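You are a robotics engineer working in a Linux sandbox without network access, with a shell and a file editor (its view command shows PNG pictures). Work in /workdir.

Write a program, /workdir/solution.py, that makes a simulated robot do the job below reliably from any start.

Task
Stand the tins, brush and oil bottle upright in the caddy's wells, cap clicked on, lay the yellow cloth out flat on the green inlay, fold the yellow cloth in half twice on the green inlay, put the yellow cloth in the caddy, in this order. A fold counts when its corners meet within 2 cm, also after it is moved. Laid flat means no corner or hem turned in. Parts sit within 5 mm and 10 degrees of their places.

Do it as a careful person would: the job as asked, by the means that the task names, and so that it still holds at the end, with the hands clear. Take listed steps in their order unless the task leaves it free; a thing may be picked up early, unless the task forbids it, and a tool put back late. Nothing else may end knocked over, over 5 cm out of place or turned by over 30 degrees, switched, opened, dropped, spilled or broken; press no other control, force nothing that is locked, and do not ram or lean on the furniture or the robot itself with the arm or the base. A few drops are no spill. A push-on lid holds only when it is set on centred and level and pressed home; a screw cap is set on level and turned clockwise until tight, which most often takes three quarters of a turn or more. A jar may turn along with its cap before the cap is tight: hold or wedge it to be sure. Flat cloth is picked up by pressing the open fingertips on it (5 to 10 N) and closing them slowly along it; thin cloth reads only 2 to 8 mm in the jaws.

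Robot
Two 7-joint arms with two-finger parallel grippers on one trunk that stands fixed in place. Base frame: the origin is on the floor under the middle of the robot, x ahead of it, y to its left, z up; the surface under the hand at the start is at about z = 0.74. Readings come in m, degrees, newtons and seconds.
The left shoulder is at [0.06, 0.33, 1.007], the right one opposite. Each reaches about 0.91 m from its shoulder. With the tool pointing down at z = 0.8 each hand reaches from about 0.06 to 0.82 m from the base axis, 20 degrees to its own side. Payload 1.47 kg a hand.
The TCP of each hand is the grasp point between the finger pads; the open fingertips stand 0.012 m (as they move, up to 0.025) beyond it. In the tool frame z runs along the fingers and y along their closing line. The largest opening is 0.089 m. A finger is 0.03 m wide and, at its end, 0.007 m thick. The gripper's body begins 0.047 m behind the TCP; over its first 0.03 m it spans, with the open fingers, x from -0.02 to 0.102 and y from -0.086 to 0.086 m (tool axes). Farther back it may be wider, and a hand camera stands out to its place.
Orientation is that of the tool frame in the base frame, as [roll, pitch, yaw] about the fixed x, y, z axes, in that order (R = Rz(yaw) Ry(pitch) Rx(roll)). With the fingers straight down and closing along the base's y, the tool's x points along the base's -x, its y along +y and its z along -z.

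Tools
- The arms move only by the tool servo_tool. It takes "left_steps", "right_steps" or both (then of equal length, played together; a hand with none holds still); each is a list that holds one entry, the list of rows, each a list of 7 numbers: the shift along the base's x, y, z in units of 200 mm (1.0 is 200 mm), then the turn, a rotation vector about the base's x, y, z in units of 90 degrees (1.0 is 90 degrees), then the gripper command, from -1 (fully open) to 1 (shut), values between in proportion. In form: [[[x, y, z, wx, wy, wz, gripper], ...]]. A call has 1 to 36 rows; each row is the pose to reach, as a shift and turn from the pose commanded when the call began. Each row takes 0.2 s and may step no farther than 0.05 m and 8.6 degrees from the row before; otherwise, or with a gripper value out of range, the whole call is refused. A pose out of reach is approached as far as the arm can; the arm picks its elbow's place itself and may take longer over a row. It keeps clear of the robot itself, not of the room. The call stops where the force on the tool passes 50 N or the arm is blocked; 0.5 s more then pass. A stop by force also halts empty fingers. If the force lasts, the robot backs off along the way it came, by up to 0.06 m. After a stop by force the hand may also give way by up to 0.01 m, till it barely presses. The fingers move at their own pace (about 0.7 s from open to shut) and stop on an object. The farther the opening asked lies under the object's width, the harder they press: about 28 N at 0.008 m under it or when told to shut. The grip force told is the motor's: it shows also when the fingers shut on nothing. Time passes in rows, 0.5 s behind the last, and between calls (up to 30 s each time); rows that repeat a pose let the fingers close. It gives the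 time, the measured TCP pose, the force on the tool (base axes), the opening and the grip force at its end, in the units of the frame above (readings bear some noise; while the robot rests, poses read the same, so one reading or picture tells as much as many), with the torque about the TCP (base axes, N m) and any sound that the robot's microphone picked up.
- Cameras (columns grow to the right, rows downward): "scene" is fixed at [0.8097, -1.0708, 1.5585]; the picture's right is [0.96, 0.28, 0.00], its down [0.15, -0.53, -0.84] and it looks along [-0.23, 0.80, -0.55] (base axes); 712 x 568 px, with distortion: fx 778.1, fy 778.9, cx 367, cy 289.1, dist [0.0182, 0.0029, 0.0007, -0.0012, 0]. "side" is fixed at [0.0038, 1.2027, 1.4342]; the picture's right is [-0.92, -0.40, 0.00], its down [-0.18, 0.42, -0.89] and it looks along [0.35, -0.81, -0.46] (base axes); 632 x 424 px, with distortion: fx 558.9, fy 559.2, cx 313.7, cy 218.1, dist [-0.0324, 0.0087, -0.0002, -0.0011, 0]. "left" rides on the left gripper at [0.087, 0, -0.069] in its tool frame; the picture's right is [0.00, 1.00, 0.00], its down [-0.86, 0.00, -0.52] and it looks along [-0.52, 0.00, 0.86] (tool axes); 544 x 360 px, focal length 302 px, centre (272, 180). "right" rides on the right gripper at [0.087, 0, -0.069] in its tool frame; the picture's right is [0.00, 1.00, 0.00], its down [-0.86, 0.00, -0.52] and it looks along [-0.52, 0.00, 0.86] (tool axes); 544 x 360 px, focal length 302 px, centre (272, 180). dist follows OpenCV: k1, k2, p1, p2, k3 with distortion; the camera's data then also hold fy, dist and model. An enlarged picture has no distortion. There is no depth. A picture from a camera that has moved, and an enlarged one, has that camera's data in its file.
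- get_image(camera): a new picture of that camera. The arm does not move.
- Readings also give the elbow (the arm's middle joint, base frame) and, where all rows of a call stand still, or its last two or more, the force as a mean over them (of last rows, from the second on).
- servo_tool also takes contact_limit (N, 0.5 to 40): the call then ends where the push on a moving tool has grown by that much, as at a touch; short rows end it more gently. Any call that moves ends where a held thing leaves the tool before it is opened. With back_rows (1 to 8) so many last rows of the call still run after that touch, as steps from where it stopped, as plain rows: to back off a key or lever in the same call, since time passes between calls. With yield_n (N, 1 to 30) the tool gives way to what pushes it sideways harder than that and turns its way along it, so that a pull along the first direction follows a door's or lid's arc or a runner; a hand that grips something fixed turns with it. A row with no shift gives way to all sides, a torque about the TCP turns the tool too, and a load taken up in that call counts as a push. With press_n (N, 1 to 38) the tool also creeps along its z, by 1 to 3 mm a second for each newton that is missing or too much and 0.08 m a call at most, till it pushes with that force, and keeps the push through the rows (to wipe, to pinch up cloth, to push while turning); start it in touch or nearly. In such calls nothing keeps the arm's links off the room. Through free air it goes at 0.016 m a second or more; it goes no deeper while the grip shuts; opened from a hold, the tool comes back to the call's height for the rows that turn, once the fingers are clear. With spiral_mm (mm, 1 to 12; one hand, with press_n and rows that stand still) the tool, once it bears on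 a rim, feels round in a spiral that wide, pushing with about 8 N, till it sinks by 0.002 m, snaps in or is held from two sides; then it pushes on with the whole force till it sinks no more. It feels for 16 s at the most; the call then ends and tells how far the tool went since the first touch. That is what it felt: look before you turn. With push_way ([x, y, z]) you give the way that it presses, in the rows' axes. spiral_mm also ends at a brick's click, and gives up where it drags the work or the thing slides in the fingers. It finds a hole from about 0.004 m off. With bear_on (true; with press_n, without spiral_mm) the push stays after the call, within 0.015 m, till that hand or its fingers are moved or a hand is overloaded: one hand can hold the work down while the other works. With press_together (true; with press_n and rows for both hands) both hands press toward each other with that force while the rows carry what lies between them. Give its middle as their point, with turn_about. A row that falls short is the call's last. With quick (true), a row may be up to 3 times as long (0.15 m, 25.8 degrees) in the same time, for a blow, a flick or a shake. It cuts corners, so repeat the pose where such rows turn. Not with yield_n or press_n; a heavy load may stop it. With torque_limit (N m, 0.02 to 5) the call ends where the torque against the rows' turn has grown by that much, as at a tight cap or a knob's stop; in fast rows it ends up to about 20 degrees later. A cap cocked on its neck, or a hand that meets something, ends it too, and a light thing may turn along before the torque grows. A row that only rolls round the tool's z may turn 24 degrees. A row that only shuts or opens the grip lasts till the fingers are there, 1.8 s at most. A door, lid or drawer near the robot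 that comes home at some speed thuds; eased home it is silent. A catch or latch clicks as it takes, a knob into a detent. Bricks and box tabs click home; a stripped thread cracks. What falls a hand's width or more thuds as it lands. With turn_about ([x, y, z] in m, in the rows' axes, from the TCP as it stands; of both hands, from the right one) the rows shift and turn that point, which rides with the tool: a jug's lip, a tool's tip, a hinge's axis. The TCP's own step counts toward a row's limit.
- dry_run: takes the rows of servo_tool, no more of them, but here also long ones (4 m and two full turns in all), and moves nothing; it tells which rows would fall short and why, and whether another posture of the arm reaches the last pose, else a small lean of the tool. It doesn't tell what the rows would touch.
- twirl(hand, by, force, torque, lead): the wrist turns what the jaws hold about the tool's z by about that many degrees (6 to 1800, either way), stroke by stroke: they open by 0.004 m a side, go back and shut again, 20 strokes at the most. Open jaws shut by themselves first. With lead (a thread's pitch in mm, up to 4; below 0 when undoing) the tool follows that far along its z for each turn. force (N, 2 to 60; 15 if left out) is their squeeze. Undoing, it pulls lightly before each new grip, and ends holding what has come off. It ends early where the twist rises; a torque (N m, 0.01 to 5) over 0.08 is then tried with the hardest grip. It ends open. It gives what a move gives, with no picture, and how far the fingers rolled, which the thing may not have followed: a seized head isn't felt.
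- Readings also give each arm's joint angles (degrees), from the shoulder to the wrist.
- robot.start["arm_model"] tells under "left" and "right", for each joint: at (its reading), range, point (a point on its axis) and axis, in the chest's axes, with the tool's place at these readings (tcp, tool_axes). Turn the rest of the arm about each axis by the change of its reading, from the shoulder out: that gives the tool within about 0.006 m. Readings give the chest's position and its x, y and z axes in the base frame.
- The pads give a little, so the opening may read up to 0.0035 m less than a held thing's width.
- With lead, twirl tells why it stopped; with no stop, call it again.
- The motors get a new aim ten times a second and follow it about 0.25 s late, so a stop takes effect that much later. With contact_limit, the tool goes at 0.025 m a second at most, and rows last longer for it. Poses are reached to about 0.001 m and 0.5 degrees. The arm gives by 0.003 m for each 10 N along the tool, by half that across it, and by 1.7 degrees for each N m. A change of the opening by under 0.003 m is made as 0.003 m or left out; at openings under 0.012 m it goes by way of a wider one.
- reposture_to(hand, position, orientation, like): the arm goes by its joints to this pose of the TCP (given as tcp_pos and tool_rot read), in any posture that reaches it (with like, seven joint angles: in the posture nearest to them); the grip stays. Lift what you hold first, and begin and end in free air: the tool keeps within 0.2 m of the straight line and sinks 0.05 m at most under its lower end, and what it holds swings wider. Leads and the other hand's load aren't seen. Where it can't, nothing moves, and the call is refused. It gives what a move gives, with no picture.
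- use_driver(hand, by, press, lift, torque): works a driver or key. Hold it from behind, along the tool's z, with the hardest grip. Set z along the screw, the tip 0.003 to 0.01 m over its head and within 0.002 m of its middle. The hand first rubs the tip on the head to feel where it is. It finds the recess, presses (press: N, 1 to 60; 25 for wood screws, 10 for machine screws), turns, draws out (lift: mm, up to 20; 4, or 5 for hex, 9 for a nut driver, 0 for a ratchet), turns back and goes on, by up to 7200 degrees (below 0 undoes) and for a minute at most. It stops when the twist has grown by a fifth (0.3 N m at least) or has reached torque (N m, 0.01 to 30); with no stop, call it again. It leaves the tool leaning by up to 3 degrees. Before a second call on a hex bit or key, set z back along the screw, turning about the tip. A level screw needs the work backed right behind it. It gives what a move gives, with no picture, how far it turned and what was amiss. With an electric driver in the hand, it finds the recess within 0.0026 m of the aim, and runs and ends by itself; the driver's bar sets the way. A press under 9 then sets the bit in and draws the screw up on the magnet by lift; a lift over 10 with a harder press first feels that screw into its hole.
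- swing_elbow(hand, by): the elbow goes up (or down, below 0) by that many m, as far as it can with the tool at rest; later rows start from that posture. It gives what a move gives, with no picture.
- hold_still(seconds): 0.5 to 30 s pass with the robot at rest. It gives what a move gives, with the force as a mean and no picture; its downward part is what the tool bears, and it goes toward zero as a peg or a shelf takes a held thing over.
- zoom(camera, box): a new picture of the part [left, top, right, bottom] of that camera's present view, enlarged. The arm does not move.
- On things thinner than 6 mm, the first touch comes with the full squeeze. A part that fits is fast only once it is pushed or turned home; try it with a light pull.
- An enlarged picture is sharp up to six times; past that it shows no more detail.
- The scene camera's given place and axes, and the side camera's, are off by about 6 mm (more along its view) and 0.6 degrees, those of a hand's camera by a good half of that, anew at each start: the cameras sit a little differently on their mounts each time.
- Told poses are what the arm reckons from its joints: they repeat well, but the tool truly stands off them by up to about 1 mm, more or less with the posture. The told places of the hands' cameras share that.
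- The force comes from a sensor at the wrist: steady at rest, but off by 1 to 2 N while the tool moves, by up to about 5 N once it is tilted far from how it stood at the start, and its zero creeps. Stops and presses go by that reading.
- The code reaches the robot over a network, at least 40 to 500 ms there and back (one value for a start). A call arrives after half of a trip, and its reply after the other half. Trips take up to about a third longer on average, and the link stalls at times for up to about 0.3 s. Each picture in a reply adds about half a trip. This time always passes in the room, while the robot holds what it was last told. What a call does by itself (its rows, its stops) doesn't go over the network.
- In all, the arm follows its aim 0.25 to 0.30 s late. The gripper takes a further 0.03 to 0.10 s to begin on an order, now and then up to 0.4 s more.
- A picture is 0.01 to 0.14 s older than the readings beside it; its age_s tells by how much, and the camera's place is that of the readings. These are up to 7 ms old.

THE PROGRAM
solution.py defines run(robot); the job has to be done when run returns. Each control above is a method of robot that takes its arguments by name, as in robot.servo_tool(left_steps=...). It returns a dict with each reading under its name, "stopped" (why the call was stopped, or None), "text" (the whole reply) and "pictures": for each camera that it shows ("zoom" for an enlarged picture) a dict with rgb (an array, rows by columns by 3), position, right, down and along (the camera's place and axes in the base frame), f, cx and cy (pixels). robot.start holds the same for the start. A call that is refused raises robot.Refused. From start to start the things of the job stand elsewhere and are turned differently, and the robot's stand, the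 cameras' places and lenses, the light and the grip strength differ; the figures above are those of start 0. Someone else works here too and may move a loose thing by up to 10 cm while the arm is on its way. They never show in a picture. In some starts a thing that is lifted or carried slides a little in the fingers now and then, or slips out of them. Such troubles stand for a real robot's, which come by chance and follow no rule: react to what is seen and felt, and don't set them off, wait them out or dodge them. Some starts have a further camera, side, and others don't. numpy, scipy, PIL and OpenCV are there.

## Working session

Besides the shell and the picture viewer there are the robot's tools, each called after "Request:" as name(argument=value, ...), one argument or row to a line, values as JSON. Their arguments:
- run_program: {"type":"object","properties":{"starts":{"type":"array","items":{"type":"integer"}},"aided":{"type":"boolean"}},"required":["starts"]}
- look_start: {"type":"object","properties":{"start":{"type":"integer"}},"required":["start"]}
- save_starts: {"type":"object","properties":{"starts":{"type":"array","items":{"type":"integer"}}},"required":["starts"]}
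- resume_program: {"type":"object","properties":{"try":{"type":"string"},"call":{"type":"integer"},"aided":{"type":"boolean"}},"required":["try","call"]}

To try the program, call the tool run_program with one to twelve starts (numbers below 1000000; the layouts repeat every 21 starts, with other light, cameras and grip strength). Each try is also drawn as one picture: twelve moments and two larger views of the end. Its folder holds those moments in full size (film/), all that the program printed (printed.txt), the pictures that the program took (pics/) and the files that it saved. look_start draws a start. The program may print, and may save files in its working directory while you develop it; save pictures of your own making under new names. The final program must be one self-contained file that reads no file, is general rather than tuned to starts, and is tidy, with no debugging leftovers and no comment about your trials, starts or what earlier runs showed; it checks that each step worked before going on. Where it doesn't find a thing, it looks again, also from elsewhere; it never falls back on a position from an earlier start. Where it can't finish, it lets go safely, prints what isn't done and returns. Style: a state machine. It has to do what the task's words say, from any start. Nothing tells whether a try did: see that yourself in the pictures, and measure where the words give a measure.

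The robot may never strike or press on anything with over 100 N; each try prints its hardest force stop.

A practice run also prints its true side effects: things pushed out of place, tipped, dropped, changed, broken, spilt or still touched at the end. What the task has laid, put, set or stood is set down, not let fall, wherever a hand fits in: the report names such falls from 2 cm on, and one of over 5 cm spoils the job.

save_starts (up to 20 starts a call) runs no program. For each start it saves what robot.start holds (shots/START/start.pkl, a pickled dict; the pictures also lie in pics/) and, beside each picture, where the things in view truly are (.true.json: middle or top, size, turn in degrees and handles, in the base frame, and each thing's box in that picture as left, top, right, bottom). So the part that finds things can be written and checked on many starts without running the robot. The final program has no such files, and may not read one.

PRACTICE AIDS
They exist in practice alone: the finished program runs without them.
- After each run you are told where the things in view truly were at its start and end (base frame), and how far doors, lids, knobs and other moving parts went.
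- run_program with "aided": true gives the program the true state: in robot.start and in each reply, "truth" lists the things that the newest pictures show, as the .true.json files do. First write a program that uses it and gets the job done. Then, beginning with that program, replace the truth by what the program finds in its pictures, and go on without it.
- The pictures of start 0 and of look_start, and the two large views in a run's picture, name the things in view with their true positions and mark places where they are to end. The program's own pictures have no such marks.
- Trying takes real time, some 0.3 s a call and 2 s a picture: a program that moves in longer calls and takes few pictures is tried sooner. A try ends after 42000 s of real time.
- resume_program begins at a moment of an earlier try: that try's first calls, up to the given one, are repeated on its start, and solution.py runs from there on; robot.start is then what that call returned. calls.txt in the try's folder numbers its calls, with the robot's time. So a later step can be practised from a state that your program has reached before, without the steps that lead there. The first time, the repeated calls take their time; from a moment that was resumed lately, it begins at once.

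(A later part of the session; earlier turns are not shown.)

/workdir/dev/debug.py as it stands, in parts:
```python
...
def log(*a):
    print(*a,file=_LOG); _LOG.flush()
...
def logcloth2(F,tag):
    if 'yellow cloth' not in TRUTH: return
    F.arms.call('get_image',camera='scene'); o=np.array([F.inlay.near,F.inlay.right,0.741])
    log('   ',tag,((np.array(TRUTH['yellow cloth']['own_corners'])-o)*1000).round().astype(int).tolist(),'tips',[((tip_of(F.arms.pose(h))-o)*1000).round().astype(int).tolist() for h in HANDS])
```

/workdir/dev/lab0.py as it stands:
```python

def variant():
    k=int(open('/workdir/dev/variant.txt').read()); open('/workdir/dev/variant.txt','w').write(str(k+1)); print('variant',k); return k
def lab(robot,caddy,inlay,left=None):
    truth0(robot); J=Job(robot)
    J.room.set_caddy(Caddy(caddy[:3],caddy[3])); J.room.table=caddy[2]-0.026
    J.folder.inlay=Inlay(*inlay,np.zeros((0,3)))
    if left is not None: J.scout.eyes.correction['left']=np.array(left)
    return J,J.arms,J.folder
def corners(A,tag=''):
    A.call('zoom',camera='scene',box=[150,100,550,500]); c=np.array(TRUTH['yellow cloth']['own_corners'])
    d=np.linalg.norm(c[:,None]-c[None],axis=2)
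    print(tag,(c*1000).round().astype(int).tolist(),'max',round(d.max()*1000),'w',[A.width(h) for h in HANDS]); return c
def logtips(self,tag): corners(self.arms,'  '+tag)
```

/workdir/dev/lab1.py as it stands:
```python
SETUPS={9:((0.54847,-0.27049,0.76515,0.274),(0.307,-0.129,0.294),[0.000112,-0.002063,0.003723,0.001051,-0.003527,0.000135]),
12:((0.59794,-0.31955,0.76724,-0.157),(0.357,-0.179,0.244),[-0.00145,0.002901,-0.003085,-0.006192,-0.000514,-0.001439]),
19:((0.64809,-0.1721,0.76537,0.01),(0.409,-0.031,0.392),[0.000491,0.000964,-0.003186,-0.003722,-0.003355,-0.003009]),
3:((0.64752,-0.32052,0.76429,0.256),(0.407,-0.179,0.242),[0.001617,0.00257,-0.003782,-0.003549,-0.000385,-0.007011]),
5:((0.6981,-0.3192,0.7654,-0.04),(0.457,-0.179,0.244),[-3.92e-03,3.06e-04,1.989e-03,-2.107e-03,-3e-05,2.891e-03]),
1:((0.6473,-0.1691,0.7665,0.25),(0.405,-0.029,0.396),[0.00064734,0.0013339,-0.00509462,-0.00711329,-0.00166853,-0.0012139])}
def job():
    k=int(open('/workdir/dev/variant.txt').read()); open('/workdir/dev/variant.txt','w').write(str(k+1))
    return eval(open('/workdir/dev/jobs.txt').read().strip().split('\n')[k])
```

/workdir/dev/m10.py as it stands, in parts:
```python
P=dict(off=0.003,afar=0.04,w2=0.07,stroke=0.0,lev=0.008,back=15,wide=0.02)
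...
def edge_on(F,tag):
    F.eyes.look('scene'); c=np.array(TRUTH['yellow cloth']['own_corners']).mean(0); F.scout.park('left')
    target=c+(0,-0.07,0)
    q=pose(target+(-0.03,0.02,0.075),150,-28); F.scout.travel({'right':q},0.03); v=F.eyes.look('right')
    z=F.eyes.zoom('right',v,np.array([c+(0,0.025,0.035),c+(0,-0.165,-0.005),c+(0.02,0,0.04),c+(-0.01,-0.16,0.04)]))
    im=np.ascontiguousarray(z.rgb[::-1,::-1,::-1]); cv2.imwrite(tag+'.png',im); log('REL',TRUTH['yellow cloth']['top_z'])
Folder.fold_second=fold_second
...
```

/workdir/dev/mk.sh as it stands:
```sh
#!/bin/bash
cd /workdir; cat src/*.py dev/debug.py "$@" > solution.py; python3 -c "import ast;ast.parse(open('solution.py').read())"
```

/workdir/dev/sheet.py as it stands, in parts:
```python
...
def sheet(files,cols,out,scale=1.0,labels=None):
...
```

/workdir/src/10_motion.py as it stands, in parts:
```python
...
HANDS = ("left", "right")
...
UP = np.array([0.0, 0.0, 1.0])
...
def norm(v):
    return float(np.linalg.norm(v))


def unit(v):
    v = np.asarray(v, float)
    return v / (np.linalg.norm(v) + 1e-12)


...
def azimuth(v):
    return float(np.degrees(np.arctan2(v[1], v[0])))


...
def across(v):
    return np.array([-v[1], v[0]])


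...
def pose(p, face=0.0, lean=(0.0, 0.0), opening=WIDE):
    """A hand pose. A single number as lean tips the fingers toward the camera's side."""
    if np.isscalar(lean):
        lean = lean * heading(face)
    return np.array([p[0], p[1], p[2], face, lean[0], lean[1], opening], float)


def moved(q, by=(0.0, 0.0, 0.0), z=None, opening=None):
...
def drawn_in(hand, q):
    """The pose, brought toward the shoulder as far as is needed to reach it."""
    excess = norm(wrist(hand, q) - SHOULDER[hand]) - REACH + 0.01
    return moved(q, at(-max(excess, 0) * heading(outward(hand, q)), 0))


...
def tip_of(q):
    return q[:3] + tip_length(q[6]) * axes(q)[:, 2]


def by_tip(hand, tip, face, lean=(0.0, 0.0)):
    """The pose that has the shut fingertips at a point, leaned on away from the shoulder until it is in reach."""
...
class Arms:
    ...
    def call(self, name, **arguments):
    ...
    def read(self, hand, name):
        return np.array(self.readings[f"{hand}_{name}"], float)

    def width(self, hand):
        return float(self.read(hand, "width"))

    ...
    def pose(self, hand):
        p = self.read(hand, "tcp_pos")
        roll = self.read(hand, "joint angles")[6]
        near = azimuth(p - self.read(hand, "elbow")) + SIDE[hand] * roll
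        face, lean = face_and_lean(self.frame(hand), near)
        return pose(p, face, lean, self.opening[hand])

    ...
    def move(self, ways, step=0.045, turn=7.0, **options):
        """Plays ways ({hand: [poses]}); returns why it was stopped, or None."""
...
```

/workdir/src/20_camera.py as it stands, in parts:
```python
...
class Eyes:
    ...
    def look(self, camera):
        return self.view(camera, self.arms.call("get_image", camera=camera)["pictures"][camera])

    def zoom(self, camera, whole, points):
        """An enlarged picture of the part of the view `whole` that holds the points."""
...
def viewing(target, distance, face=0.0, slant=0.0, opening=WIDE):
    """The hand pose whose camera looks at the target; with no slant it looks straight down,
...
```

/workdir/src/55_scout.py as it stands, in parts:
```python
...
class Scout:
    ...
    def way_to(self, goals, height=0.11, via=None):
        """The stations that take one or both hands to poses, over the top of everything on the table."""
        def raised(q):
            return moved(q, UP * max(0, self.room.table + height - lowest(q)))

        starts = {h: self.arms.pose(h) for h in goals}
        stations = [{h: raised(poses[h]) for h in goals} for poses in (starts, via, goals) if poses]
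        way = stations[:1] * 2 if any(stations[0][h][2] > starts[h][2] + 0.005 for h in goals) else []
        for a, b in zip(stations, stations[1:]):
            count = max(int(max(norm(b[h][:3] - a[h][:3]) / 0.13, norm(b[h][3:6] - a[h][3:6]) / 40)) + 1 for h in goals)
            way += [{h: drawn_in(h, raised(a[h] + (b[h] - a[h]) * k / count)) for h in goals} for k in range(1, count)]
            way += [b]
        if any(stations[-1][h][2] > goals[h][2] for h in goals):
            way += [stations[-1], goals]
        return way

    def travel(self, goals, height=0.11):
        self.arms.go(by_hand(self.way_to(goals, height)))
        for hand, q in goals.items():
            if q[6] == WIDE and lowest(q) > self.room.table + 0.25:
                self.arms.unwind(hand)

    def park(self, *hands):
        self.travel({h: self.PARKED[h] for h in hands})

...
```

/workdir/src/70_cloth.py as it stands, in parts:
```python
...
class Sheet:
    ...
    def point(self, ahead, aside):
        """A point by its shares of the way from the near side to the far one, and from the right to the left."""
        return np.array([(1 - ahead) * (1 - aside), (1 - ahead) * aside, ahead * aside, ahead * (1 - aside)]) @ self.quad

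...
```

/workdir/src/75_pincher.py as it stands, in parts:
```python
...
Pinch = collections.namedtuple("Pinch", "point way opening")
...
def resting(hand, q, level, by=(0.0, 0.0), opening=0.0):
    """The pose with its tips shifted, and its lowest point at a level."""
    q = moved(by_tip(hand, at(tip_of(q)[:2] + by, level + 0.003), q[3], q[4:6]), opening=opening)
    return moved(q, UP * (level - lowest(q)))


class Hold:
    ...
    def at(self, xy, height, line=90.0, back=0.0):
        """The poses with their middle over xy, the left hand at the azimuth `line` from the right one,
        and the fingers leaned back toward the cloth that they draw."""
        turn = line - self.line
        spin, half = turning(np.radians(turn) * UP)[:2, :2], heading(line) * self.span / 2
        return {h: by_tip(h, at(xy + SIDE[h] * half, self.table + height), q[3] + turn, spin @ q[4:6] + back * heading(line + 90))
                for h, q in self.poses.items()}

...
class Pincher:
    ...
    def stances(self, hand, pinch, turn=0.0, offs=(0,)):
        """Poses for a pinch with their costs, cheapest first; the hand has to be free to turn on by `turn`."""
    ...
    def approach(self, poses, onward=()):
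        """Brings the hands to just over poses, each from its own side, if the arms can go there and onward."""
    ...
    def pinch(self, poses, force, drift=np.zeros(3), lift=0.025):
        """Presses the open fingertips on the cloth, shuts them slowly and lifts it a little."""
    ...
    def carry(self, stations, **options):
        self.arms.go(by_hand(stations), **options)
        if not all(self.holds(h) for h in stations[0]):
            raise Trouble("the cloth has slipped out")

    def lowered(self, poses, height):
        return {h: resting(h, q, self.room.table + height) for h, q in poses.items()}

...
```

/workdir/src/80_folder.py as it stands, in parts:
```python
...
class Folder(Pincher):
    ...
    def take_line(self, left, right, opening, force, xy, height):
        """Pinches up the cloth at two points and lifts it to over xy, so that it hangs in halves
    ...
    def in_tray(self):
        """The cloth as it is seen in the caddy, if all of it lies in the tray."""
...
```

Request:
resume_program(
  try="041_start9",
  call=143,
  aided=true,
)

```text
start 9: the program crashed; ended at 333 s after 26 calls; force stops 0; side effects: none; picture: runs/050_start9/film.png
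truly, at the start (base frame, m): polish tin middle [0.358, -0.185, 0.762], turned -168.0 degrees; wax tin middle [0.33, -0.364, 0.762], turned 113.0 degrees; oil bottle middle [0.333, -0.301, 0.782], turned 73.0 degrees; dusting brush middle [0.463, -0.07, 0.748], turned 13.0 degrees; black bottle cap middle [0.326, -0.44, 0.749], turned 136.0 degrees; yellow cloth middle [0.486, 0.041, 0.757], its own corners [[0.405, 0.061, 0.741], [0.372, 0.008, 0.762], [0.581, -0.027, 0.741], [0.606, 0.154, 0.742]], 31% lying open; green inlay top [0.588, 0.227, 0.74], turned -90.0 degrees; caddy top [0.548, -0.238, 0.745], turned -90.0 degrees; caddy middle [0.548, -0.27, 0.753], turned -90.0 degrees
truly, at the end (base frame, m): polish tin middle [0.358, -0.185, 0.762], turned -168.0 degrees; wax tin middle [0.33, -0.364, 0.762], turned 113.0 degrees; oil bottle middle [0.333, -0.301, 0.782], turned 73.0 degrees; dusting brush middle [0.545, -0.433, 0.748], turned -85.0 degrees; black bottle cap middle [0.326, -0.44, 0.749], turned 136.0 degrees; yellow cloth middle [0.528, 0.089, 0.744], its own corners [[0.406, 0.081, 0.748], [0.415, 0.076, 0.741], [0.402, 0.09, 0.743], [0.41, 0.076, 0.746]], 26% lying open; green inlay top [0.588, 0.227, 0.74], turned -90.0 degrees; caddy top [0.548, -0.238, 0.745], turned -90.0 degrees; caddy middle [0.548, -0.27, 0.753], turned -90.0 degrees; blue t-shirt middle [0.495, 0.382, 0.762], its own corners (two of the hem, then the upper outer ends) [[0.444, 0.359, 0.743], [0.499, 0.388, 0.742], [0.527, 0.32, 0.741], [0.451, 0.497, 0.741]], the middle of its top edge [0.54, 0.417, 0.742], 22% lying open
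Traceback (most recent call last):
  File "solution.py", line 2342, in run
    if step=='l': sheet=F.look()
                        ~~~~~~^^
  File "solution.py", line 1642, in look
    self.scout.travel({"left": viewing(at(spots[0], level), 0.48), "right": Scout.PARKED["right"]})
    ~~~~~~~~~~~~~~~~~^^^^^^^^^^^^^^^^^^^^^^^^^^^^^^^^^^^^^^^^^^^^^^^^^^^^^^^^^^^^^^^^^^^^^^^^^^^^^^
  File "solution.py", line 945, in travel
    self.arms.go(by_hand(self.way_to(goals, height)))
    ~~~~~~~~~~~~^^^^^^^^^^^^^^^^^^^^^^^^^^^^^^^^^^^^^
  File "solution.py", line 297, in go
    raise Trouble(f"the {h} hand did not arrive ({stopped or 'out of reach'})")
<run_path>.Trouble: the left hand did not arrive (out of reach)
```

```bash
cd /workdir && cut -c1-330 runs/050_start9/log.txt | tail -22
```

```text
   press right 10.1 0.38 [ 5.91 -0.16]
#12 servo_tool t=303.1 real10 {'press_n': 10.0, 'push_way': [0, 0, -1]} n4 L[0.5009, 0.0703, 0.7634][2, -18, 0] F[-1.0, -0.1, 8.9] w0.0708 g2.6 n4 R[0.3545, 0.0708, 0.7621][1, 6, 0] F[-0.9, -0.1, 9.5] w0.0711 g3.3
   press left 8.8 0.12 [-17.89  -0.47]
   press right 9.6 0.05 [ 6.11 -0.34]
#13 servo_tool t=307.8 real33 {'press_n': 10.0, 'push_way': [0, 0, -1]} n11 L[0.5017, 0.0691, 0.7698][1, -18, -1] F[-1.7, 0.0, 11.6] w0.0108 g28.1 n11 R[0.3551, 0.0716, 0.7688][2, 6, 0] F[0.3, 1.1, 8.9] w0.0039 g27.4
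#14 servo_tool t=309.1 real10 {'press_n': 3, 'push_way': [0, 0, -1]} n3 L[0.5001, 0.0709, 0.7698][1, -18, -1] F[0.1, -0.2, 3.1] w0.0108 g28.1 n3 R[0.3543, 0.071, 0.7692][2, 6, 0] F[1.1, 1.1, 3.5] w0.0039 g27.8
#15 servo_tool t=310.3 real9  n2 L[0.4982, 0.0718, 0.7926][1, -18, -1] F[-0.3, 0.1, -0.1] w0.0108 g27.9 n2 R[0.3535, 0.0692, 0.7927][2, 6, -1] F[0.2, 0.4, -0.1] w0.0039 g27.9
   PINCH 10 [0.0108, 0.0039] [[1.541, -17.993, -0.484, 0.07], [1.541, 5.998, 0.161, 0.07]]
#16 get_image t=None real2 {'camera': 'scene'}
    pinched [[17, 303, 2], [26, 84, 1], [28, 72, 0], [20, 302, 0]] tips [[184, 201, 29], [49, 198, 28]]
#17 servo_tool t=316.6 real41  n26 L[0.2973, 0.2368, 0.9217][90, -1, -18] F[-0.2, -0.1, -0.3] w0.0036 g8.9 n26 R[0.2973, 0.0905, 0.9227][89, 0, 6] F[0.2, 0.8, -0.8] w0.0039 g28.2
#18 servo_tool t=318.1 real12  n4 L[0.2238, 0.2371, 0.9221][90, -15, -18] F[0.1, -0.6, -0.4] w0.0036 g9.5 n4 R[0.2226, 0.0898, 0.9227][90, -15, 6] F[0.3, 0.7, -1.1] w0.0039 g27.8
#19 servo_tool t=320.2 real15  n6 L[0.223, 0.2364, 0.8115][90, -15, -18] F[-0.3, -0.3, -0.2] w0.0036 g10.1 n6 R[0.2233, 0.0896, 0.8116][90, -15, 6] F[0.2, 0.4, -0.8] w0.0039 g27.2
#20 servo_tool t=323.8 real30  n14 L[0.4523, 0.2372, 0.7817][90, -15, -18] F[-1.0, -0.1, 0.8] w0.0036 g10.3 n14 R[0.4532, 0.0906, 0.7835][90, -15, 6] F[0.3, 0.4, -0.6] w0.0039 g28.3
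#21 get_image t=None real3 {'camera': 'scene'}
    straight [[27, 192, 5], [37, 196, 0], [18, 194, 2], [34, 192, 4]] tips [[139, 359, 18], [140, 222, 19]]
#22 servo_tool t=328.2 real40  n17 L[0.6155, 0.0914, 0.7777][40, -23, 0] F[-1.6, -0.3, 4.0] w0.0036 g9.7 n17 R[0.5038, -0.0027, 0.7747][40, -5, 15] F[0.3, -0.4, 2.0] w0.0039 g27.0
#23 get_image t=None real3 {'camera': 'scene'}
    laid [[100, 208, 5], [110, 203, 0], [96, 216, 2], [105, 203, 4]] tips [[299, 220, 14], [195, 133, 10]]
#24 servo_tool t=329.9 real10  n2 L[0.6151, 0.0923, 0.7756][40, -23, 0] F[-0.2, 0.5, 0.0] w0.0195 g0.1 n2 R[0.5026, -0.0021, 0.7731][40, -5, 15] F[-0.1, 0.2, -0.6] w0.0201 g0.0
#25 servo_tool t=331.9 real8  n5 L[0.6375, 0.0928, 0.8301][40, -23, 0] F[-0.3, 0.3, -0.3] w0.0195 g0.0 n5 R[0.5082, -0.0177, 0.8317][40, -5, 15] F[-0.1, 0.2, -0.8] w0.0201 g0.1
#26 servo_tool t=332.8 real1  n19 L[0.6373, 0.093, 0.8299][40, -23, 0] F[-0.1, 0.4, -0.2] w0.0195 g0.0 n19 R[0.5075, -0.0183, 0.8541][40, -5, 15] F[0.4, -0.1, -0.6] w0.0201 g0.1 | left hand out of reach, approached as far as the arm can: row 1 (row 1: the arm is stretched; short by 0.026 m and 0.0 degrees)
```

```bash
cd /workdir && python - <<'E'
p='src/55_scout.py'; s=open(p).read()
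s=s.replace("""        way = stations[:1] * 2 if any(""","""        stations[0] = {h: drawn_in(h, q) for h, q in stations[0].items()}
        way = stations[:1] * 2 if any(""")
open(p,'w').write(s)
E
tail -8 runs/050_start9/calls.txt | cut -c1-150
cat > dev/jobs.txt <<'E'
dict(s=9,do='le')
E
echo 0 > dev/variant.txt; dev/mk.sh dev/lab0.py dev/lab1.py dev/m10.py
```

```text
162 320.2 s servo_tool
163 323.8 s servo_tool
164 324.0 s get_image
165 328.2 s servo_tool
166 328.5 s get_image
167 329.9 s servo_tool
168 331.9 s servo_tool
169 332.8 s servo_tool
```

Request:
resume_program(
  try="050_start9",
  call=168,
  aided=true,
)

```text
start 9: the program crashed; ended at 333 s after 1 calls; force stops 0; side effects: none; picture: runs/051_start9/film.png
truly, at the start (base frame, m): polish tin middle [0.358, -0.185, 0.762], turned -168.0 degrees; wax tin middle [0.33, -0.364, 0.762], turned 113.0 degrees; oil bottle middle [0.333, -0.301, 0.782], turned 73.0 degrees; dusting brush middle [0.463, -0.07, 0.748], turned 13.0 degrees; black bottle cap middle [0.326, -0.44, 0.749], turned 136.0 degrees; yellow cloth middle [0.486, 0.041, 0.757], its own corners [[0.405, 0.061, 0.741], [0.372, 0.008, 0.762], [0.581, -0.027, 0.741], [0.606, 0.154, 0.742]], 31% lying open; green inlay top [0.588, 0.227, 0.74], turned -90.0 degrees; caddy top [0.548, -0.238, 0.745], turned -90.0 degrees; caddy middle [0.548, -0.27, 0.753], turned -90.0 degrees
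truly, at the end (base frame, m): polish tin middle [0.358, -0.185, 0.762], turned -168.0 degrees; wax tin middle [0.33, -0.364, 0.762], turned 113.0 degrees; oil bottle middle [0.333, -0.301, 0.782], turned 73.0 degrees; dusting brush middle [0.545, -0.433, 0.748], turned -85.0 degrees; black bottle cap middle [0.326, -0.44, 0.749], turned 136.0 degrees; yellow cloth middle [0.528, 0.089, 0.744], its own corners [[0.406, 0.081, 0.748], [0.415, 0.076, 0.741], [0.402, 0.09, 0.743], [0.41, 0.076, 0.746]], 26% lying open; green inlay top [0.588, 0.227, 0.74], turned -90.0 degrees; caddy top [0.548, -0.238, 0.745], turned -90.0 degrees; caddy middle [0.548, -0.27, 0.753], turned -90.0 degrees; blue t-shirt middle [0.495, 0.382, 0.762], its own corners (two of the hem, then the upper outer ends) [[0.444, 0.359, 0.743], [0.499, 0.388, 0.742], [0.527, 0.32, 0.741], [0.451, 0.497, 0.741]], the middle of its top edge [0.54, 0.417, 0.742], 22% lying open
Traceback (most recent call last):
  File "solution.py", line 2343, in run
    if step=='l': sheet=F.look()
                        ~~~~~~^^
  File "solution.py", line 1643, in look
    self.scout.travel({"left": viewing(at(spots[0], level), 0.48), "right": Scout.PARKED["right"]})
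    ~~~~~~~~~~~~~~~~~^^^^^^^^^^^^^^^^^^^^^^^^^^^^^^^^^^^^^^^^^^^^^^^^^^^^^^^^^^^^^^^^^^^^^^^^^^^^^^
  File "solution.py", line 946, in travel
    self.arms.go(by_hand(self.way_to(goals, height)))
    ~~~~~~~~~~~~^^^^^^^^^^^^^^^^^^^^^^^^^^^^^^^^^^^^^
  File "solution.py", line 297, in go
    raise Trouble(f"the {h} hand did not arrive ({stopped or 'out of reach'})")
<run_path>.Trouble: the left hand did not arrive (out of reach)
```

```bash
cd /workdir && cut -c1-630 runs/051_start9/log.txt | tail -22
```

```text
JOB {'s': 9, 'do': 'le'}
#1 servo_tool t=333.2 real1  n19 L[0.614, 0.1031, 0.8732][40, -23, 0] F[-0.2, -0.2, 0.4] w0.0195 g0.1 n19 R[0.5076, -0.018, 0.8787][40, -5, 15] F[-0.1, 0.1, -0.5] w0.0201 g0.0 | left hand out of reach, approached as far as the arm can: row 2 (row 2: joint 4 at its end (1 is at the shoulder); short by 0.011 m and 0.0 degrees)
```

```bash
cd /workdir && python - <<'E'
p='dev/m10.py'; s=open(p).read()
s=s.replace("        if step=='l': sheet=F.look()\n","        if step=='b': A.move({'left':[moved(A.pose('left'),(-0.06,0.03,0.01))]*2})\n        if step=='l': sheet=F.look()\n")
s=s.replace("""    target=c+(0,-0.07,0)
    q=pose(target+(-0.03,0.02,0.075),150,-28); F.scout.travel({'right':q},0.03); v=F.eyes.look('right')
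    z=F.eyes.zoom('right',v,np.array([c+(0,0.025,0.035),c+(0,-0.165,-0.005),c+(0.02,0,0.04),c+(-0.01,-0.16,0.04)]))
    im=np.ascontiguousarray(z.rgb[::-1,::-1,::-1]); cv2.imwrite(tag+'.png',im); log('REL',TRUTH['yellow cloth']['top_z'])""",
"""    m=np.array(TRUTH['yellow cloth']['centre']); m[2]=0.745; ims=[]
    for face in (P.get('f1',-140),P.get('f2',130)):
        F.scout.travel({'right':viewing(m,0.26,face,45)},0.05); v=F.eyes.look('right')
        z=F.eyes.zoom('right',v,np.array([m+(a,b,0.01) for a in (-0.1,0.1) for b in (-0.1,0.1)]))
        im=np.ascontiguousarray(z.rgb[::-1,::-1,::-1]); ims.append(cv2.resize(im,(900,int(900*im.shape[0]/im.shape[1]))))
    cv2.imwrite(tag+'.png',np.vstack(ims)); log('REL',TRUTH['yellow cloth']['top_z'])""")
open(p,'w').write(s)
E
grep -n "def viewing" -A10 src/20_camera.py
cat > dev/jobs.txt <<'E'
dict(s=9,do='ble')
E
echo 0 > dev/variant.txt; dev/mk.sh dev/lab0.py dev/lab1.py dev/m10.py
```

```text
159:def viewing(target, distance, face=0.0, slant=0.0, opening=WIDE):
160-    """The hand pose whose camera looks at the target; with no slant it looks straight down,
161-    with a positive one it stands off to the camera's side of the hand."""
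162-    q = pose((0, 0, 0), face, 31.1 - slant, opening)
163-    frame = axes(q)
164-    along = frame @ np.array([-0.517, 0.0, 0.856])
165-    q[:3] = np.asarray(target, float) - distance * along - frame @ CAMERA_MOUNT
166-    return q
167-
168-
169-def shares(rgb, blur=0.8):
```

Request:
resume_program(
  try="050_start9",
  call=168,
  aided=true,
)

```text
start 9: the program crashed; ended at 334 s after 2 calls; force stops 0; side effects: none; picture: runs/052_start9/film.png
truly, at the start (base frame, m): polish tin middle [0.358, -0.185, 0.762], turned -168.0 degrees; wax tin middle [0.33, -0.364, 0.762], turned 113.0 degrees; oil bottle middle [0.333, -0.301, 0.782], turned 73.0 degrees; dusting brush middle [0.463, -0.07, 0.748], turned 13.0 degrees; black bottle cap middle [0.326, -0.44, 0.749], turned 136.0 degrees; yellow cloth middle [0.486, 0.041, 0.757], its own corners [[0.405, 0.061, 0.741], [0.372, 0.008, 0.762], [0.581, -0.027, 0.741], [0.606, 0.154, 0.742]], 31% lying open; green inlay top [0.588, 0.227, 0.74], turned -90.0 degrees; caddy top [0.548, -0.238, 0.745], turned -90.0 degrees; caddy middle [0.548, -0.27, 0.753], turned -90.0 degrees
truly, at the end (base frame, m): polish tin middle [0.358, -0.185, 0.762], turned -168.0 degrees; wax tin middle [0.33, -0.364, 0.762], turned 113.0 degrees; oil bottle middle [0.333, -0.301, 0.782], turned 73.0 degrees; dusting brush middle [0.545, -0.433, 0.748], turned -85.0 degrees; black bottle cap middle [0.326, -0.44, 0.749], turned 136.0 degrees; yellow cloth middle [0.528, 0.089, 0.744], its own corners [[0.406, 0.081, 0.748], [0.415, 0.076, 0.741], [0.402, 0.09, 0.743], [0.41, 0.076, 0.746]], 26% lying open; caddy top [0.548, -0.238, 0.745], turned -90.0 degrees; caddy middle [0.548, -0.27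, 0.753], turned -90.0 degrees; blue t-shirt middle [0.495, 0.382, 0.762], its own corners (two of the hem, then the upper outer ends) [[0.444, 0.359, 0.743], [0.499, 0.388, 0.742], [0.527, 0.32, 0.741], [0.451, 0.497, 0.741]], the middle of its top edge [0.54, 0.417, 0.742], 22% lying open
Traceback (most recent call last):
  File "solution.py", line 2346, in run
    if step=='l': sheet=F.look()
                        ~~~~~~^^
  File "solution.py", line 1643, in look
    self.scout.travel({"left": viewing(at(spots[0], level), 0.48), "right": Scout.PARKED["right"]})
    ~~~~~~~~~~~~~~~~~^^^^^^^^^^^^^^^^^^^^^^^^^^^^^^^^^^^^^^^^^^^^^^^^^^^^^^^^^^^^^^^^^^^^^^^^^^^^^^
  File "solution.py", line 946, in travel
    self.arms.go(by_hand(self.way_to(goals, height)))
    ~~~~~~~~~~~~^^^^^^^^^^^^^^^^^^^^^^^^^^^^^^^^^^^^^
  File "solution.py", line 297, in go
    raise Trouble(f"the {h} hand did not arrive ({stopped or 'out of reach'})")
<run_path>.Trouble: the left hand did not arrive (out of reach)
```

```bash
cd /workdir && cut -c1-630 runs/052_start9/log.txt | tail -22; grep -n "Scout.PARKED\[\"right\"\]})" solution.py
```

```text
JOB {'s': 9, 'do': 'ble'}
#1 servo_tool t=333.0 real1  n3 L[0.6205, 0.1014, 0.8336][40, -23, 0] F[-0.1, 0.3, -0.7] w0.0195 g0.1 | left hand out of reach, approached as far as the arm can: row 1 (row 1: joint 4 at its end (1 is at the shoulder); short by 0.012 m and 0.0 degrees)
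#2 servo_tool t=334.1 real1  n19 L[0.6169, 0.1034, 0.8505][40, -24, 0] F[-0.4, 0.1, -0.2] w0.0195 g0.0 n19 R[0.5077, -0.0185, 0.8554][40, -5, 15] F[-0.1, 0.2, -0.6] w0.0201 g0.0 | left hand out of reach, approached as far as the arm can: row 1 (row 1: joint 4 at its end (1 is at the shoulder); short by 0.009 m and 0.0 degrees)
1643:        self.scout.travel({"left": viewing(at(spots[0], level), 0.48), "right": Scout.PARKED["right"]})
```

```bash
cd /workdir && cat > dev/jobs.txt <<'E'
dict(s=9,do='bbbble')
E
echo 0 > dev/variant.txt
```

```text
(no output)
```

Request:
resume_program(
  try="050_start9",
  call=168,
  aided=true,
)

```text
start 9: the program crashed; ended at 337 s after 5 calls; force stops 0; side effects: none; picture: runs/053_start9/film.png
truly, at the start (base frame, m): polish tin middle [0.358, -0.185, 0.762], turned -168.0 degrees; wax tin middle [0.33, -0.364, 0.762], turned 113.0 degrees; oil bottle middle [0.333, -0.301, 0.782], turned 73.0 degrees; dusting brush middle [0.463, -0.07, 0.748], turned 13.0 degrees; black bottle cap middle [0.326, -0.44, 0.749], turned 136.0 degrees; yellow cloth middle [0.486, 0.041, 0.757], its own corners [[0.405, 0.061, 0.741], [0.372, 0.008, 0.762], [0.581, -0.027, 0.741], [0.606, 0.154, 0.742]], 31% lying open; green inlay top [0.588, 0.227, 0.74], turned -90.0 degrees; caddy top [0.548, -0.238, 0.745], turned -90.0 degrees; caddy middle [0.548, -0.27, 0.753], turned -90.0 degrees
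truly, at the end (base frame, m): polish tin middle [0.358, -0.185, 0.762], turned -168.0 degrees; wax tin middle [0.33, -0.364, 0.762], turned 113.0 degrees; oil bottle middle [0.333, -0.301, 0.782], turned 73.0 degrees; dusting brush middle [0.545, -0.433, 0.748], turned -85.0 degrees; black bottle cap middle [0.326, -0.44, 0.749], turned 136.0 degrees; yellow cloth middle [0.528, 0.089, 0.744], its own corners [[0.406, 0.081, 0.748], [0.415, 0.076, 0.741], [0.402, 0.09, 0.743], [0.41, 0.076, 0.746]], 26% lying open; caddy top [0.548, -0.238, 0.745], turned -90.0 degrees; caddy middle [0.548, -0.27, 0.753], turned -90.0 degrees; blue t-shirt middle [0.495, 0.382, 0.762], its own corners (two of the hem, then the upper outer ends) [[0.444, 0.359, 0.743], [0.499, 0.388, 0.742], [0.527, 0.32, 0.741], [0.451, 0.497, 0.741]], the middle of its top edge [0.54, 0.417, 0.742], 22% lying open
Traceback (most recent call last):
  File "solution.py", line 2346, in run
    if step=='l': sheet=F.look()
                        ~~~~~~^^
  File "solution.py", line 1643, in look
    self.scout.travel({"left": viewing(at(spots[0], level), 0.48), "right": Scout.PARKED["right"]})
    ~~~~~~~~~~~~~~~~~^^^^^^^^^^^^^^^^^^^^^^^^^^^^^^^^^^^^^^^^^^^^^^^^^^^^^^^^^^^^^^^^^^^^^^^^^^^^^^
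  File "solution.py", line 946, in travel
    self.arms.go(by_hand(self.way_to(goals, height)))
    ~~~~~~~~~~~~^^^^^^^^^^^^^^^^^^^^^^^^^^^^^^^^^^^^^
  File "solution.py", line 297, in go
    raise Trouble(f"the {h} hand did not arrive ({stopped or 'out of reach'})")
<run_path>.Trouble: the left hand did not arrive (out of reach)
```

```bash
cd /workdir && cut -c1-400 runs/053_start9/log.txt | tail -22; sed -n 1,20p runs/053_start9/printed.txt
```

```text
JOB {'s': 9, 'do': 'bbbble'}
#1 servo_tool t=333.0 real1  n3 L[0.6205, 0.1014, 0.8336][40, -23, 0] F[-0.1, 0.3, -0.7] w0.0195 g0.1 | left hand out of reach, approached as far as the arm can: row 1 (row 1: joint 4 at its end (1 is at the shoulder); short by 0.012 m and 0.0 degrees)
#2 servo_tool t=333.9 real1  n3 L[0.6189, 0.1025, 0.8339][40, -23, 0] F[-0.3, 0.3, -0.2] w0.0195 g0.0 | left hand out of reach, approached as far as the arm can: row 1 (row 1: joint 4 at its end (1 is at the shoulder); short by 0.033 m and 0.0 degrees)
#3 servo_tool t=334.9 real1  n3 L[0.619, 0.1026, 0.8341][40, -23, 0] F[-0.4, 0.2, -0.1] w0.0195 g0.0 | left hand out of reach, approached as far as the arm can: row 1 (row 1: joint 4 at its end (1 is at the shoulder); short by 0.033 m and 0.0 degrees)
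#4 servo_tool t=335.8 real1  n3 L[0.6187, 0.1035, 0.8351][40, -24, 0] F[-0.1, 0.2, -0.1] w0.0195 g0.1 | left hand out of reach, approached as far as the arm can: row 1 (row 1: joint 4 at its end (1 is at the shoulder); short by 0.033 m and 0.0 degrees)
#5 servo_tool t=336.8 real2  n19 L[0.6156, 0.104, 0.8458][40, -24, 1] F[-0.1, 0.2, 0.0] w0.0195 g0.1 n19 R[0.5071, -0.0184, 0.8548][40, -5, 15] F[-0.2, 0.1, -0.7] w0.0201 g0.0 | left hand out of reach, approached as far as the arm can: row 1 (row 1: joint 4 at its end (1 is at the shoulder); short by 0.013 m and 0.0 degrees)
Traceback (most recent call last):
  File "solution.py", line 2346, in run
    if step=='l': sheet=F.look()
                        ~~~~~~^^
  File "solution.py", line 1643, in look
    self.scout.travel({"left": viewing(at(spots[0], level), 0.48), "right": Scout.PARKED["right"]})
    ~~~~~~~~~~~~~~~~~^^^^^^^^^^^^^^^^^^^^^^^^^^^^^^^^^^^^^^^^^^^^^^^^^^^^^^^^^^^^^^^^^^^^^^^^^^^^^^
  File "solution.py", line 946, in travel
    self.arms.go(by_hand(self.way_to(goals, height)))
    ~~~~~~~~~~~~^^^^^^^^^^^^^^^^^^^^^^^^^^^^^^^^^^^^^
  File "solution.py", line 297, in go
    raise Trouble(f"the {h} hand did not arrive ({stopped or 'out of reach'})")
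<run_path>.Trouble: the left hand did not arrive (out of reach)
```

```bash
cd /workdir && python - <<'E'
p='dev/m10.py'; s=open(p).read()
s=s.replace("        if step=='l': sheet=F.look()\n","""        if step=='u':
            log(A.read('left','joint angles'),robot.start.get('arm_model')); q=moved(A.pose('left'),(-0.06,0.03,0.06))
            r=A.call('reposture_to',hand='left',position=q[:3].tolist(),orientation=A.read('left','tool_rot').tolist(),like=[float(a) for a in A.read('left','joint angles')*[1,1,1,0,1,1,1]+[0,0,0,120,0,0,0]]); log(r['text'])
        if step=='l': sheet=F.look()
""")
open(p,'w').write(s)
E
cat > dev/jobs.txt <<'E'
dict(s=9,do='bbule')
E
echo 0 > dev/variant.txt; dev/mk.sh dev/lab0.py dev/lab1.py dev/m10.py
```

```text
(no output)
```

Request:
resume_program(
  try="050_start9",
  call=168,
  aided=true,
)

```text
start 9: the program ran to its end; ended at 365 s after 18 calls; force stops 0; side effects: none; picture: runs/054_start9/film.png
truly, at the start (base frame, m): polish tin middle [0.358, -0.185, 0.762], turned -168.0 degrees; wax tin middle [0.33, -0.364, 0.762], turned 113.0 degrees; oil bottle middle [0.333, -0.301, 0.782], turned 73.0 degrees; dusting brush middle [0.463, -0.07, 0.748], turned 13.0 degrees; black bottle cap middle [0.326, -0.44, 0.749], turned 136.0 degrees; yellow cloth middle [0.486, 0.041, 0.757], its own corners [[0.405, 0.061, 0.741], [0.372, 0.008, 0.762], [0.581, -0.027, 0.741], [0.606, 0.154, 0.742]], 31% lying open; green inlay top [0.588, 0.227, 0.74], turned -90.0 degrees; caddy top [0.548, -0.238, 0.745], turned -90.0 degrees; caddy middle [0.548, -0.27, 0.753], turned -90.0 degrees
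truly, at the end (base frame, m): polish tin middle [0.358, -0.185, 0.762], turned -168.0 degrees; wax tin middle [0.33, -0.364, 0.762], turned 113.0 degrees; oil bottle middle [0.333, -0.301, 0.782], turned 73.0 degrees; dusting brush middle [0.545, -0.433, 0.748], turned -85.0 degrees; black bottle cap middle [0.326, -0.44, 0.749], turned 136.0 degrees; yellow cloth middle [0.528, 0.089, 0.744], its own corners [[0.406, 0.081, 0.748], [0.415, 0.076, 0.741], [0.402, 0.09, 0.743], [0.41, 0.076, 0.746]], 26% lying open; green inlay top [0.588, 0.227, 0.74], turned -90.0 degrees; caddy top [0.548, -0.238, 0.745], turned -90.0 degrees; blue t-shirt middle [0.495, 0.382, 0.762], its own corners (two of the hem, then the upper outer ends) [[0.444, 0.359, 0.743], [0.499, 0.388, 0.742], [0.527, 0.32, 0.741], [0.451, 0.497, 0.741]], the middle of its top edge [0.54, 0.417, 0.742], 22% lying open
```

```bash
cd /workdir && cut -c1-1500 runs/054_start9/log.txt | head -24; grep SHEET runs/054_start9/log.txt; grep REL runs/054_start9/log.txt
```

```text
JOB {'s': 9, 'do': 'bbule'}
#1 servo_tool t=333.1 real1  n3 L[0.6202, 0.1017, 0.8341][40, -24, 0] F[-0.4, 0.4, 0.3] w0.0195 g0.1 | left hand out of reach, approached as far as the arm can: row 1 (row 1: joint 4 at its end (1 is at the shoulder); short by 0.012 m and 0.0 degrees)
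#2 servo_tool t=334.1 real1  n3 L[0.6195, 0.1029, 0.8338][40, -24, 0] F[-0.3, 0.5, 0.0] w0.0195 g0.1 | left hand out of reach, approached as far as the arm can: row 1 (row 1: joint 4 at its end (1 is at the shoulder); short by 0.033 m and 0.0 degrees)
[ 19.2  86.6   7.3  -3.4   0.8 119.   61.3] {'left': {'at': [36.29, -9.8, 3.41, 108.1, 0.63, 81.59, -140.45], 'range': [[-175.0, 175.0], [-116.0, 118.0], [-175.0, 175.0], [-3.0, 181.0], [-175.0, 175.0], [-95.0, 178.0], [-175.0, 175.0]], 'point': [[0.06, 0.33, 0.0], [0.06, 0.33, 0.0], [0.0198, 0.3595, 0.2887], [0.0596, 0.3264, 0.2976], [0.3289, 0.1028, 0.3248], [0.3289, 0.1028, 0.3248], [0.3876, 0.0542, 0.228]], 'axis': [[0.0, 0.0, -1.0], [0.5919, 0.806, 0.0], [0.1373, -0.1008, -0.9854], [0.6381, 0.7699, 0.0101], [-0.7628, 0.6303, 0.1445], [0.6369, 0.7709, -0.0008], [-0.0008, 0.0017, 1.0]], 'slides': [False, False, False, False, False, False, False], 'tcp': [0.3877, 0.054, 0.0782], 'tool_axes': [[-1.0, 0.0002, -0.0008], [0.0002, 1.0, -0.0017], [0.0008, -0.0017, -1.0]]}, 'right': {'at': [75.64, -39.45, -43.81, 125.52, -26.24, 85.64, -138.73], 'range': [[-175.0, 175.0], [-116.0, 118.0], [-175.0, 175.0], [-3.0, 181.0], [-175.0, 175.0], [-95.0, 178.0], [-175.0, 175.0]], 'point': [[0.06, -0.33, 0.0], [0.06, -0.33, 0.0], [0.0138, -0.5103, 0.2263], [0.0563, -0.491, 0.2503], [0.3396, -0.2881, 0.2939], [0.3396, -0.2881, 0.2939], [0.3969, -0.2381, 0.1969]], 'axis': [[0.0, 0.0, 1.0], [-0.9688, 0.248, 0.0], [-0.1576, -0.6155, 0.7722], [-0.5666, 0.6968, 0.4398], [0.7499, 0.6573, -0.0754], [-0.6592, 0.7519, -0.0012], [0.0012, -0.0006, -1.0]], 'slides': [False, False, False, False, False, False, False], 'tcp': [0.397, -0.2382, 0.0471], 'tool_axes': [[-1.0, 0.0004, -0.0012], [0.0004, 1.0, -0.
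#3 reposture_to t=336.6 real2 {'hand': 'left', 'position': [0.5595000000000001, 0.13290000000000002, 0.8937999999999999], 'orientation': [-164.1, 17.7, 42.5], 'like': [19.2, 86.6, 7.3, 120.0, 0.8, 119.0, 61.3]}
time_s: 336.6
left_tcp_pos: [0.5591, 0.1334, 0.8939]
left_tool_rot: [-164.0, 17.7, 42.4]
left_wrist_force: [-1.1, 0.5, 0.1]
left_ft_torque: [-0.08, -0.13, 0.03]
left_width: 0.0195
left_finger_force: 0.0
left_joint angles: [-13.8, 46.1, 49.4, 76.6, -21.3, 92.3, 74.9]
left_elbow: [0.2969, 0.347, 1.1858]
right_tcp_pos: [0.5082, -0.0179, 0.8312]
right_tool_rot: [-164.9, -6.0, 39.1]
right_wrist_force: [0.1, 0.2, -0.8]
right_ft_torque: [0.0, 0.03, -0.01]
right_width: 0.0201
right_finger_force: 0.0
right_joint angles: [-6.1, 27.9, 39.0, 113.5, -1.8, 40.9, -9.5]
right_elbow: [0.236, -0.3151, 1.247]
chest position: [-0.0002, -0.0, 1.0072]
chest axes: [[1.0, 0.0, 0.0], [0.0, 1.0, 0.0], [0.0, 0.0, 1.0]]
   SHEET k0 area 0.262 L [206, 209] W [155, 152] short  over [-97, -97, -83] | open 0.26 c [[99, 210, 7], [108, 205, 0], [95, 219, 2], [103, 205, 5]] pairs [7, 19, 12, 16, 11, 7]
REL 0.762
```

View /workdir/runs/054_start9/edge.png

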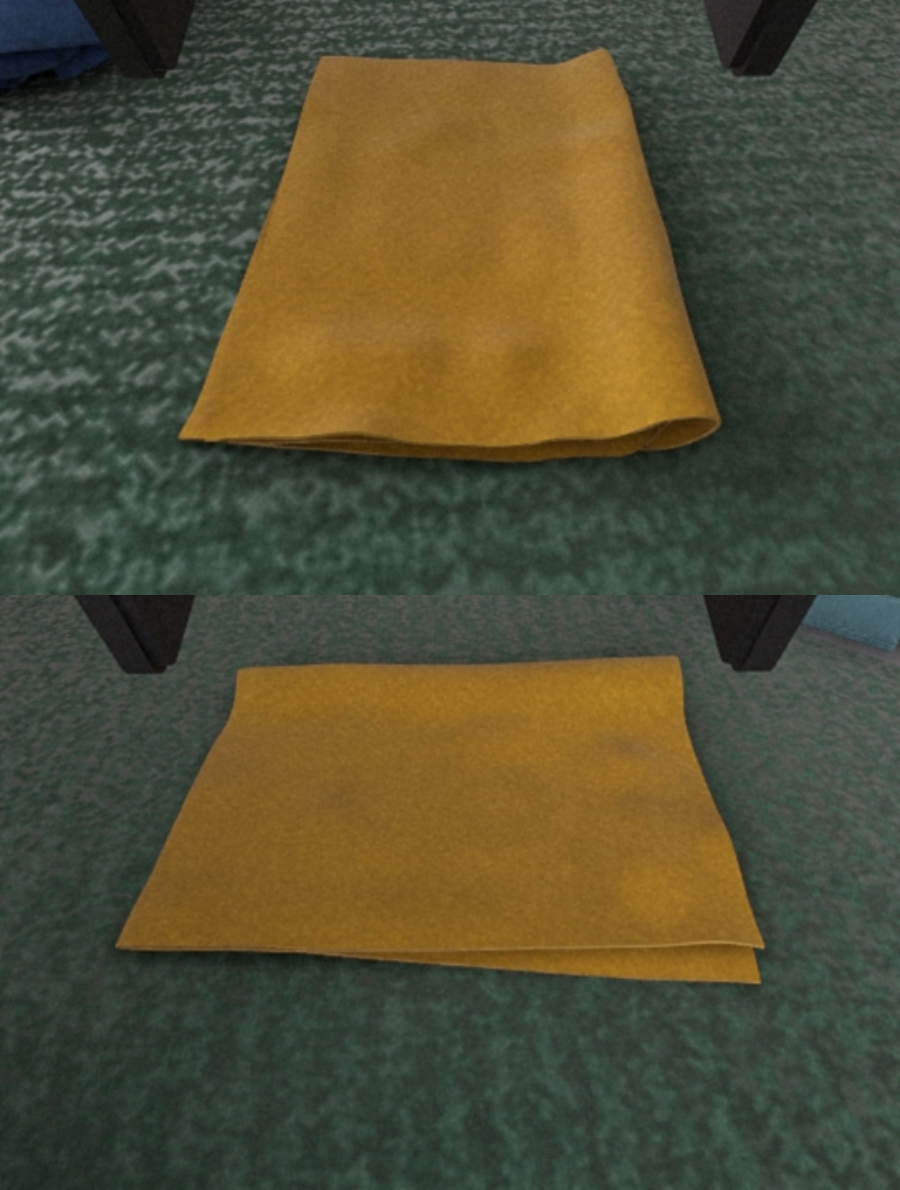

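```bash
cd /workdir && cat > dev/m11.py <<'E'
P=dict(off=0.003,afar=0.04,w2=0.07,tip=15,wide=0.02,depth=0.035,w=0.045,f=10,lev=0.008)
def fold_second(self, sheet):
    near, y = self.inlay.near, self.inlay.right + 0.24
    far_end, near_end = sheet.point(1, 0.5), sheet.point(0, 0.5)
    line = unit(far_end - near_end); off=P['off']*across(line)
    hold = self.take_line(far_end - P['afar'] * line+off, near_end + 0.018 * line+off, P['w2'], 10, np.array([near - 0.01, y]), 0.16)
    for height in (0.16, 0.05):
        self.carry([hold.at((near - 0.09, y), height, back=15)] * 2, step=0.025)
    way=[hold.at((near + x, y), height, back=15) for x, height in ((0.01, 0.036), (0.094, 0.025), (0.155, 0.02))]
    self.carry(way+[self.lowered(way[-1], 0.008)], step=0.02)
    logcloth2(self, 'straight')
def release(F,hands=HANDS):
    A=F.arms
    if P['tip']!=15:
        qs={h:A.pose(h) for h in hands}
        A.move({h:[resting(h,by_tip(h,tip_of(q),q[3],q[4:6]+(15-P['tip'],0)),F.room.table+P['lev'])]*4 for h,q in qs.items()})
    A.move({h:[moved(A.pose(h),opening=P['wide'])]*2 for h in hands})
    A.move({h:[moved(A.pose(h),0.05*UP)] for h in hands},step=0.015)
def edge_on(F,tag,sheet):
    F.scout.park('left'); m=at(sheet.point(1,0.2),0.745)
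    F.scout.travel({'right':viewing(m,0.2,-90,58)},0.04); v=F.eyes.look('right')
    z=F.eyes.zoom('right',v,np.array([m+(a,b,c) for a in (-0.09,0.03) for b in (-0.045,0.16) for c in (-0.005,0.025)]))
    im=np.ascontiguousarray(z.rgb[::-1,::-1,::-1]); cv2.imwrite(tag+'.png',cv2.resize(im,(900,int(900*im.shape[0]/im.shape[1])))); log('REL',TRUTH['yellow cloth']['top_z'])
def spread_of(F,tag):
    F.arms.call('get_image',camera='scene'); c=np.array(TRUTH['yellow cloth']['own_corners'])*1000
    log('RES',tag,(c-c.mean(0)).round().astype(int).tolist(),'MAX',round(np.linalg.norm(c[:,None]-c[None],axis=2).max()),'w',F.arms.width('right'),'top',TRUTH['yellow cloth']['top_z'])
def regrasp(F,sheet):
    A=F.arms; table=F.room.table; F.scout.park('left')
    spine=sheet.point(1,0.5); way=unit(sheet.point(0,0.5)-spine); w=P['w']
    _,q=F.stances('right',Pinch(spine+(P['depth']-w/2)*way,azimuth(way),w),-90)[0]
    spread_of(F,'before')
    F.approach({'right':q}); F.pinch({'right':q},P['f'],at(way*w/2,0),0.012); spread_of(F,'pinched')
    F.carry([{'right':by_tip('right',at(spine+d*way,table+z),q[3],q[4:6])} for d,z in ((0.03,0.06),(-0.01,0.06),(-0.03,0.025),(-0.035,0.008))],step=0.015)
    spread_of(F,'hauled'); release(F,['right'])
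Folder.fold_second=fold_second
def run(robot):
    v=job(); P.update(v); log('JOB',v)
    J,A,F=lab(robot,*SETUPS[v['s']]); A.opening={h:0.0 if A.width(h)<0.015 else A.width(h) for h in HANDS}; n=0
    for step in v['do']:
        if isinstance(step,dict): P.update(step); log('RES',step)
        if step=='l': sheet=F.look()
        if step=='2': F.fold_second(sheet)
        if step=='o': release(F)
        if step=='e': edge_on(F,f'edge{n}',sheet); n+=1
        if step=='g': regrasp(F,sheet)
        if step=='t': log('tray',F.in_tray() is not None)
E
cat > dev/jobs.txt <<'E'
dict(s=9,do='l2ole')
E
echo 0 > dev/variant.txt; dev/mk.sh dev/lab0.py dev/lab1.py dev/m11.py
```

```text
(no output)
```

Request:
resume_program(
  try="041_start9",
  call=143,
  aided=true,
)

```text
start 9: the program ran to its end; ended at 352 s after 33 calls; force stops 0; side effects: none; picture: runs/055_start9/film.png
truly, at the start (base frame, m): polish tin middle [0.358, -0.185, 0.762], turned -168.0 degrees; wax tin middle [0.33, -0.364, 0.762], turned 113.0 degrees; oil bottle middle [0.333, -0.301, 0.782], turned 73.0 degrees; dusting brush middle [0.463, -0.07, 0.748], turned 13.0 degrees; black bottle cap middle [0.326, -0.44, 0.749], turned 136.0 degrees; yellow cloth middle [0.486, 0.041, 0.757], its own corners [[0.405, 0.061, 0.741], [0.372, 0.008, 0.762], [0.581, -0.027, 0.741], [0.606, 0.154, 0.742]], 31% lying open; green inlay top [0.588, 0.227, 0.74], turned -90.0 degrees; caddy top [0.548, -0.238, 0.745], turned -90.0 degrees; caddy middle [0.548, -0.27, 0.753], turned -90.0 degrees
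truly, at the end (base frame, m): polish tin middle [0.358, -0.185, 0.762], turned -168.0 degrees; wax tin middle [0.33, -0.364, 0.762], turned 113.0 degrees; oil bottle middle [0.333, -0.301, 0.782], turned 73.0 degrees; dusting brush middle [0.545, -0.433, 0.748], turned -85.0 degrees; black bottle cap middle [0.326, -0.44, 0.749], turned 136.0 degrees; yellow cloth middle [0.421, 0.116, 0.745], its own corners [[0.35, 0.016, 0.746], [0.367, 0.014, 0.741], [0.359, 0.011, 0.742], [0.355, 0.017, 0.745]], 25% lying open; green inlay top [0.588, 0.227, 0.74], turned -90.0 degrees; caddy top [0.548, -0.238, 0.745], turned -90.0 degrees; caddy middle [0.548, -0.27, 0.753], turned -90.0 degrees; blue t-shirt middle [0.495, 0.382, 0.762], its own corners (two of the hem, then the upper outer ends) [[0.444, 0.359, 0.743], [0.499, 0.388, 0.742], [0.527, 0.32, 0.741], [0.451, 0.497, 0.741]], the middle of its top edge [0.54, 0.417, 0.742], 22% lying open
```

```bash
cd /workdir && grep -E "SHEET|REL|RES|PINCH|pinched|straight" runs/055_start9/log.txt | cut -c1-220; grep -n servo runs/055_start9/calls.txt | tail -8
```

```text
   SHEET k0 area 0.513 L [209, 209] W [298, 300] short  over [-22, -45, -73] | open 0.5 c [[23, 343, 1], [28, 48, 1], [29, 44, 0], [26, 341, 0]] pairs [4, 4, 295, 297, 299, 293]
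   PINCH 10 [0.0036, 0.0045] [[1.519, -17.994, -0.477, 0.07], [1.519, 5.998, 0.159, 0.07]]
    pinched [[20, 306, 2], [26, 89, 2], [26, 83, 0], [25, 307, 2]] tips [[184, 200, 28], [49, 198, 27]]
    straight [[42, 144, 4], [58, 143, 0], [51, 141, 2], [47, 146, 3]] tips [[156, 309, 14], [154, 172, 10]]
   SHEET k1 area 0.259 L [148, 152] W [212, 208] short  over [-36, -141, -68] | open 0.25 c [[43, 145, 5], [60, 143, 0], [52, 140, 1], [48, 146, 4]] pairs [5, 9, 18, 8, 11, 13]
REL 0.767
165:165 331.5 s servo_tool
166:166 333.1 s servo_tool
167:167 337.9 s servo_tool
168:168 339.2 s servo_tool
169:169 340.1 s servo_tool
171:171 342.9 s servo_tool
173:173 346.5 s servo_tool
174:174 351.3 s servo_tool
```

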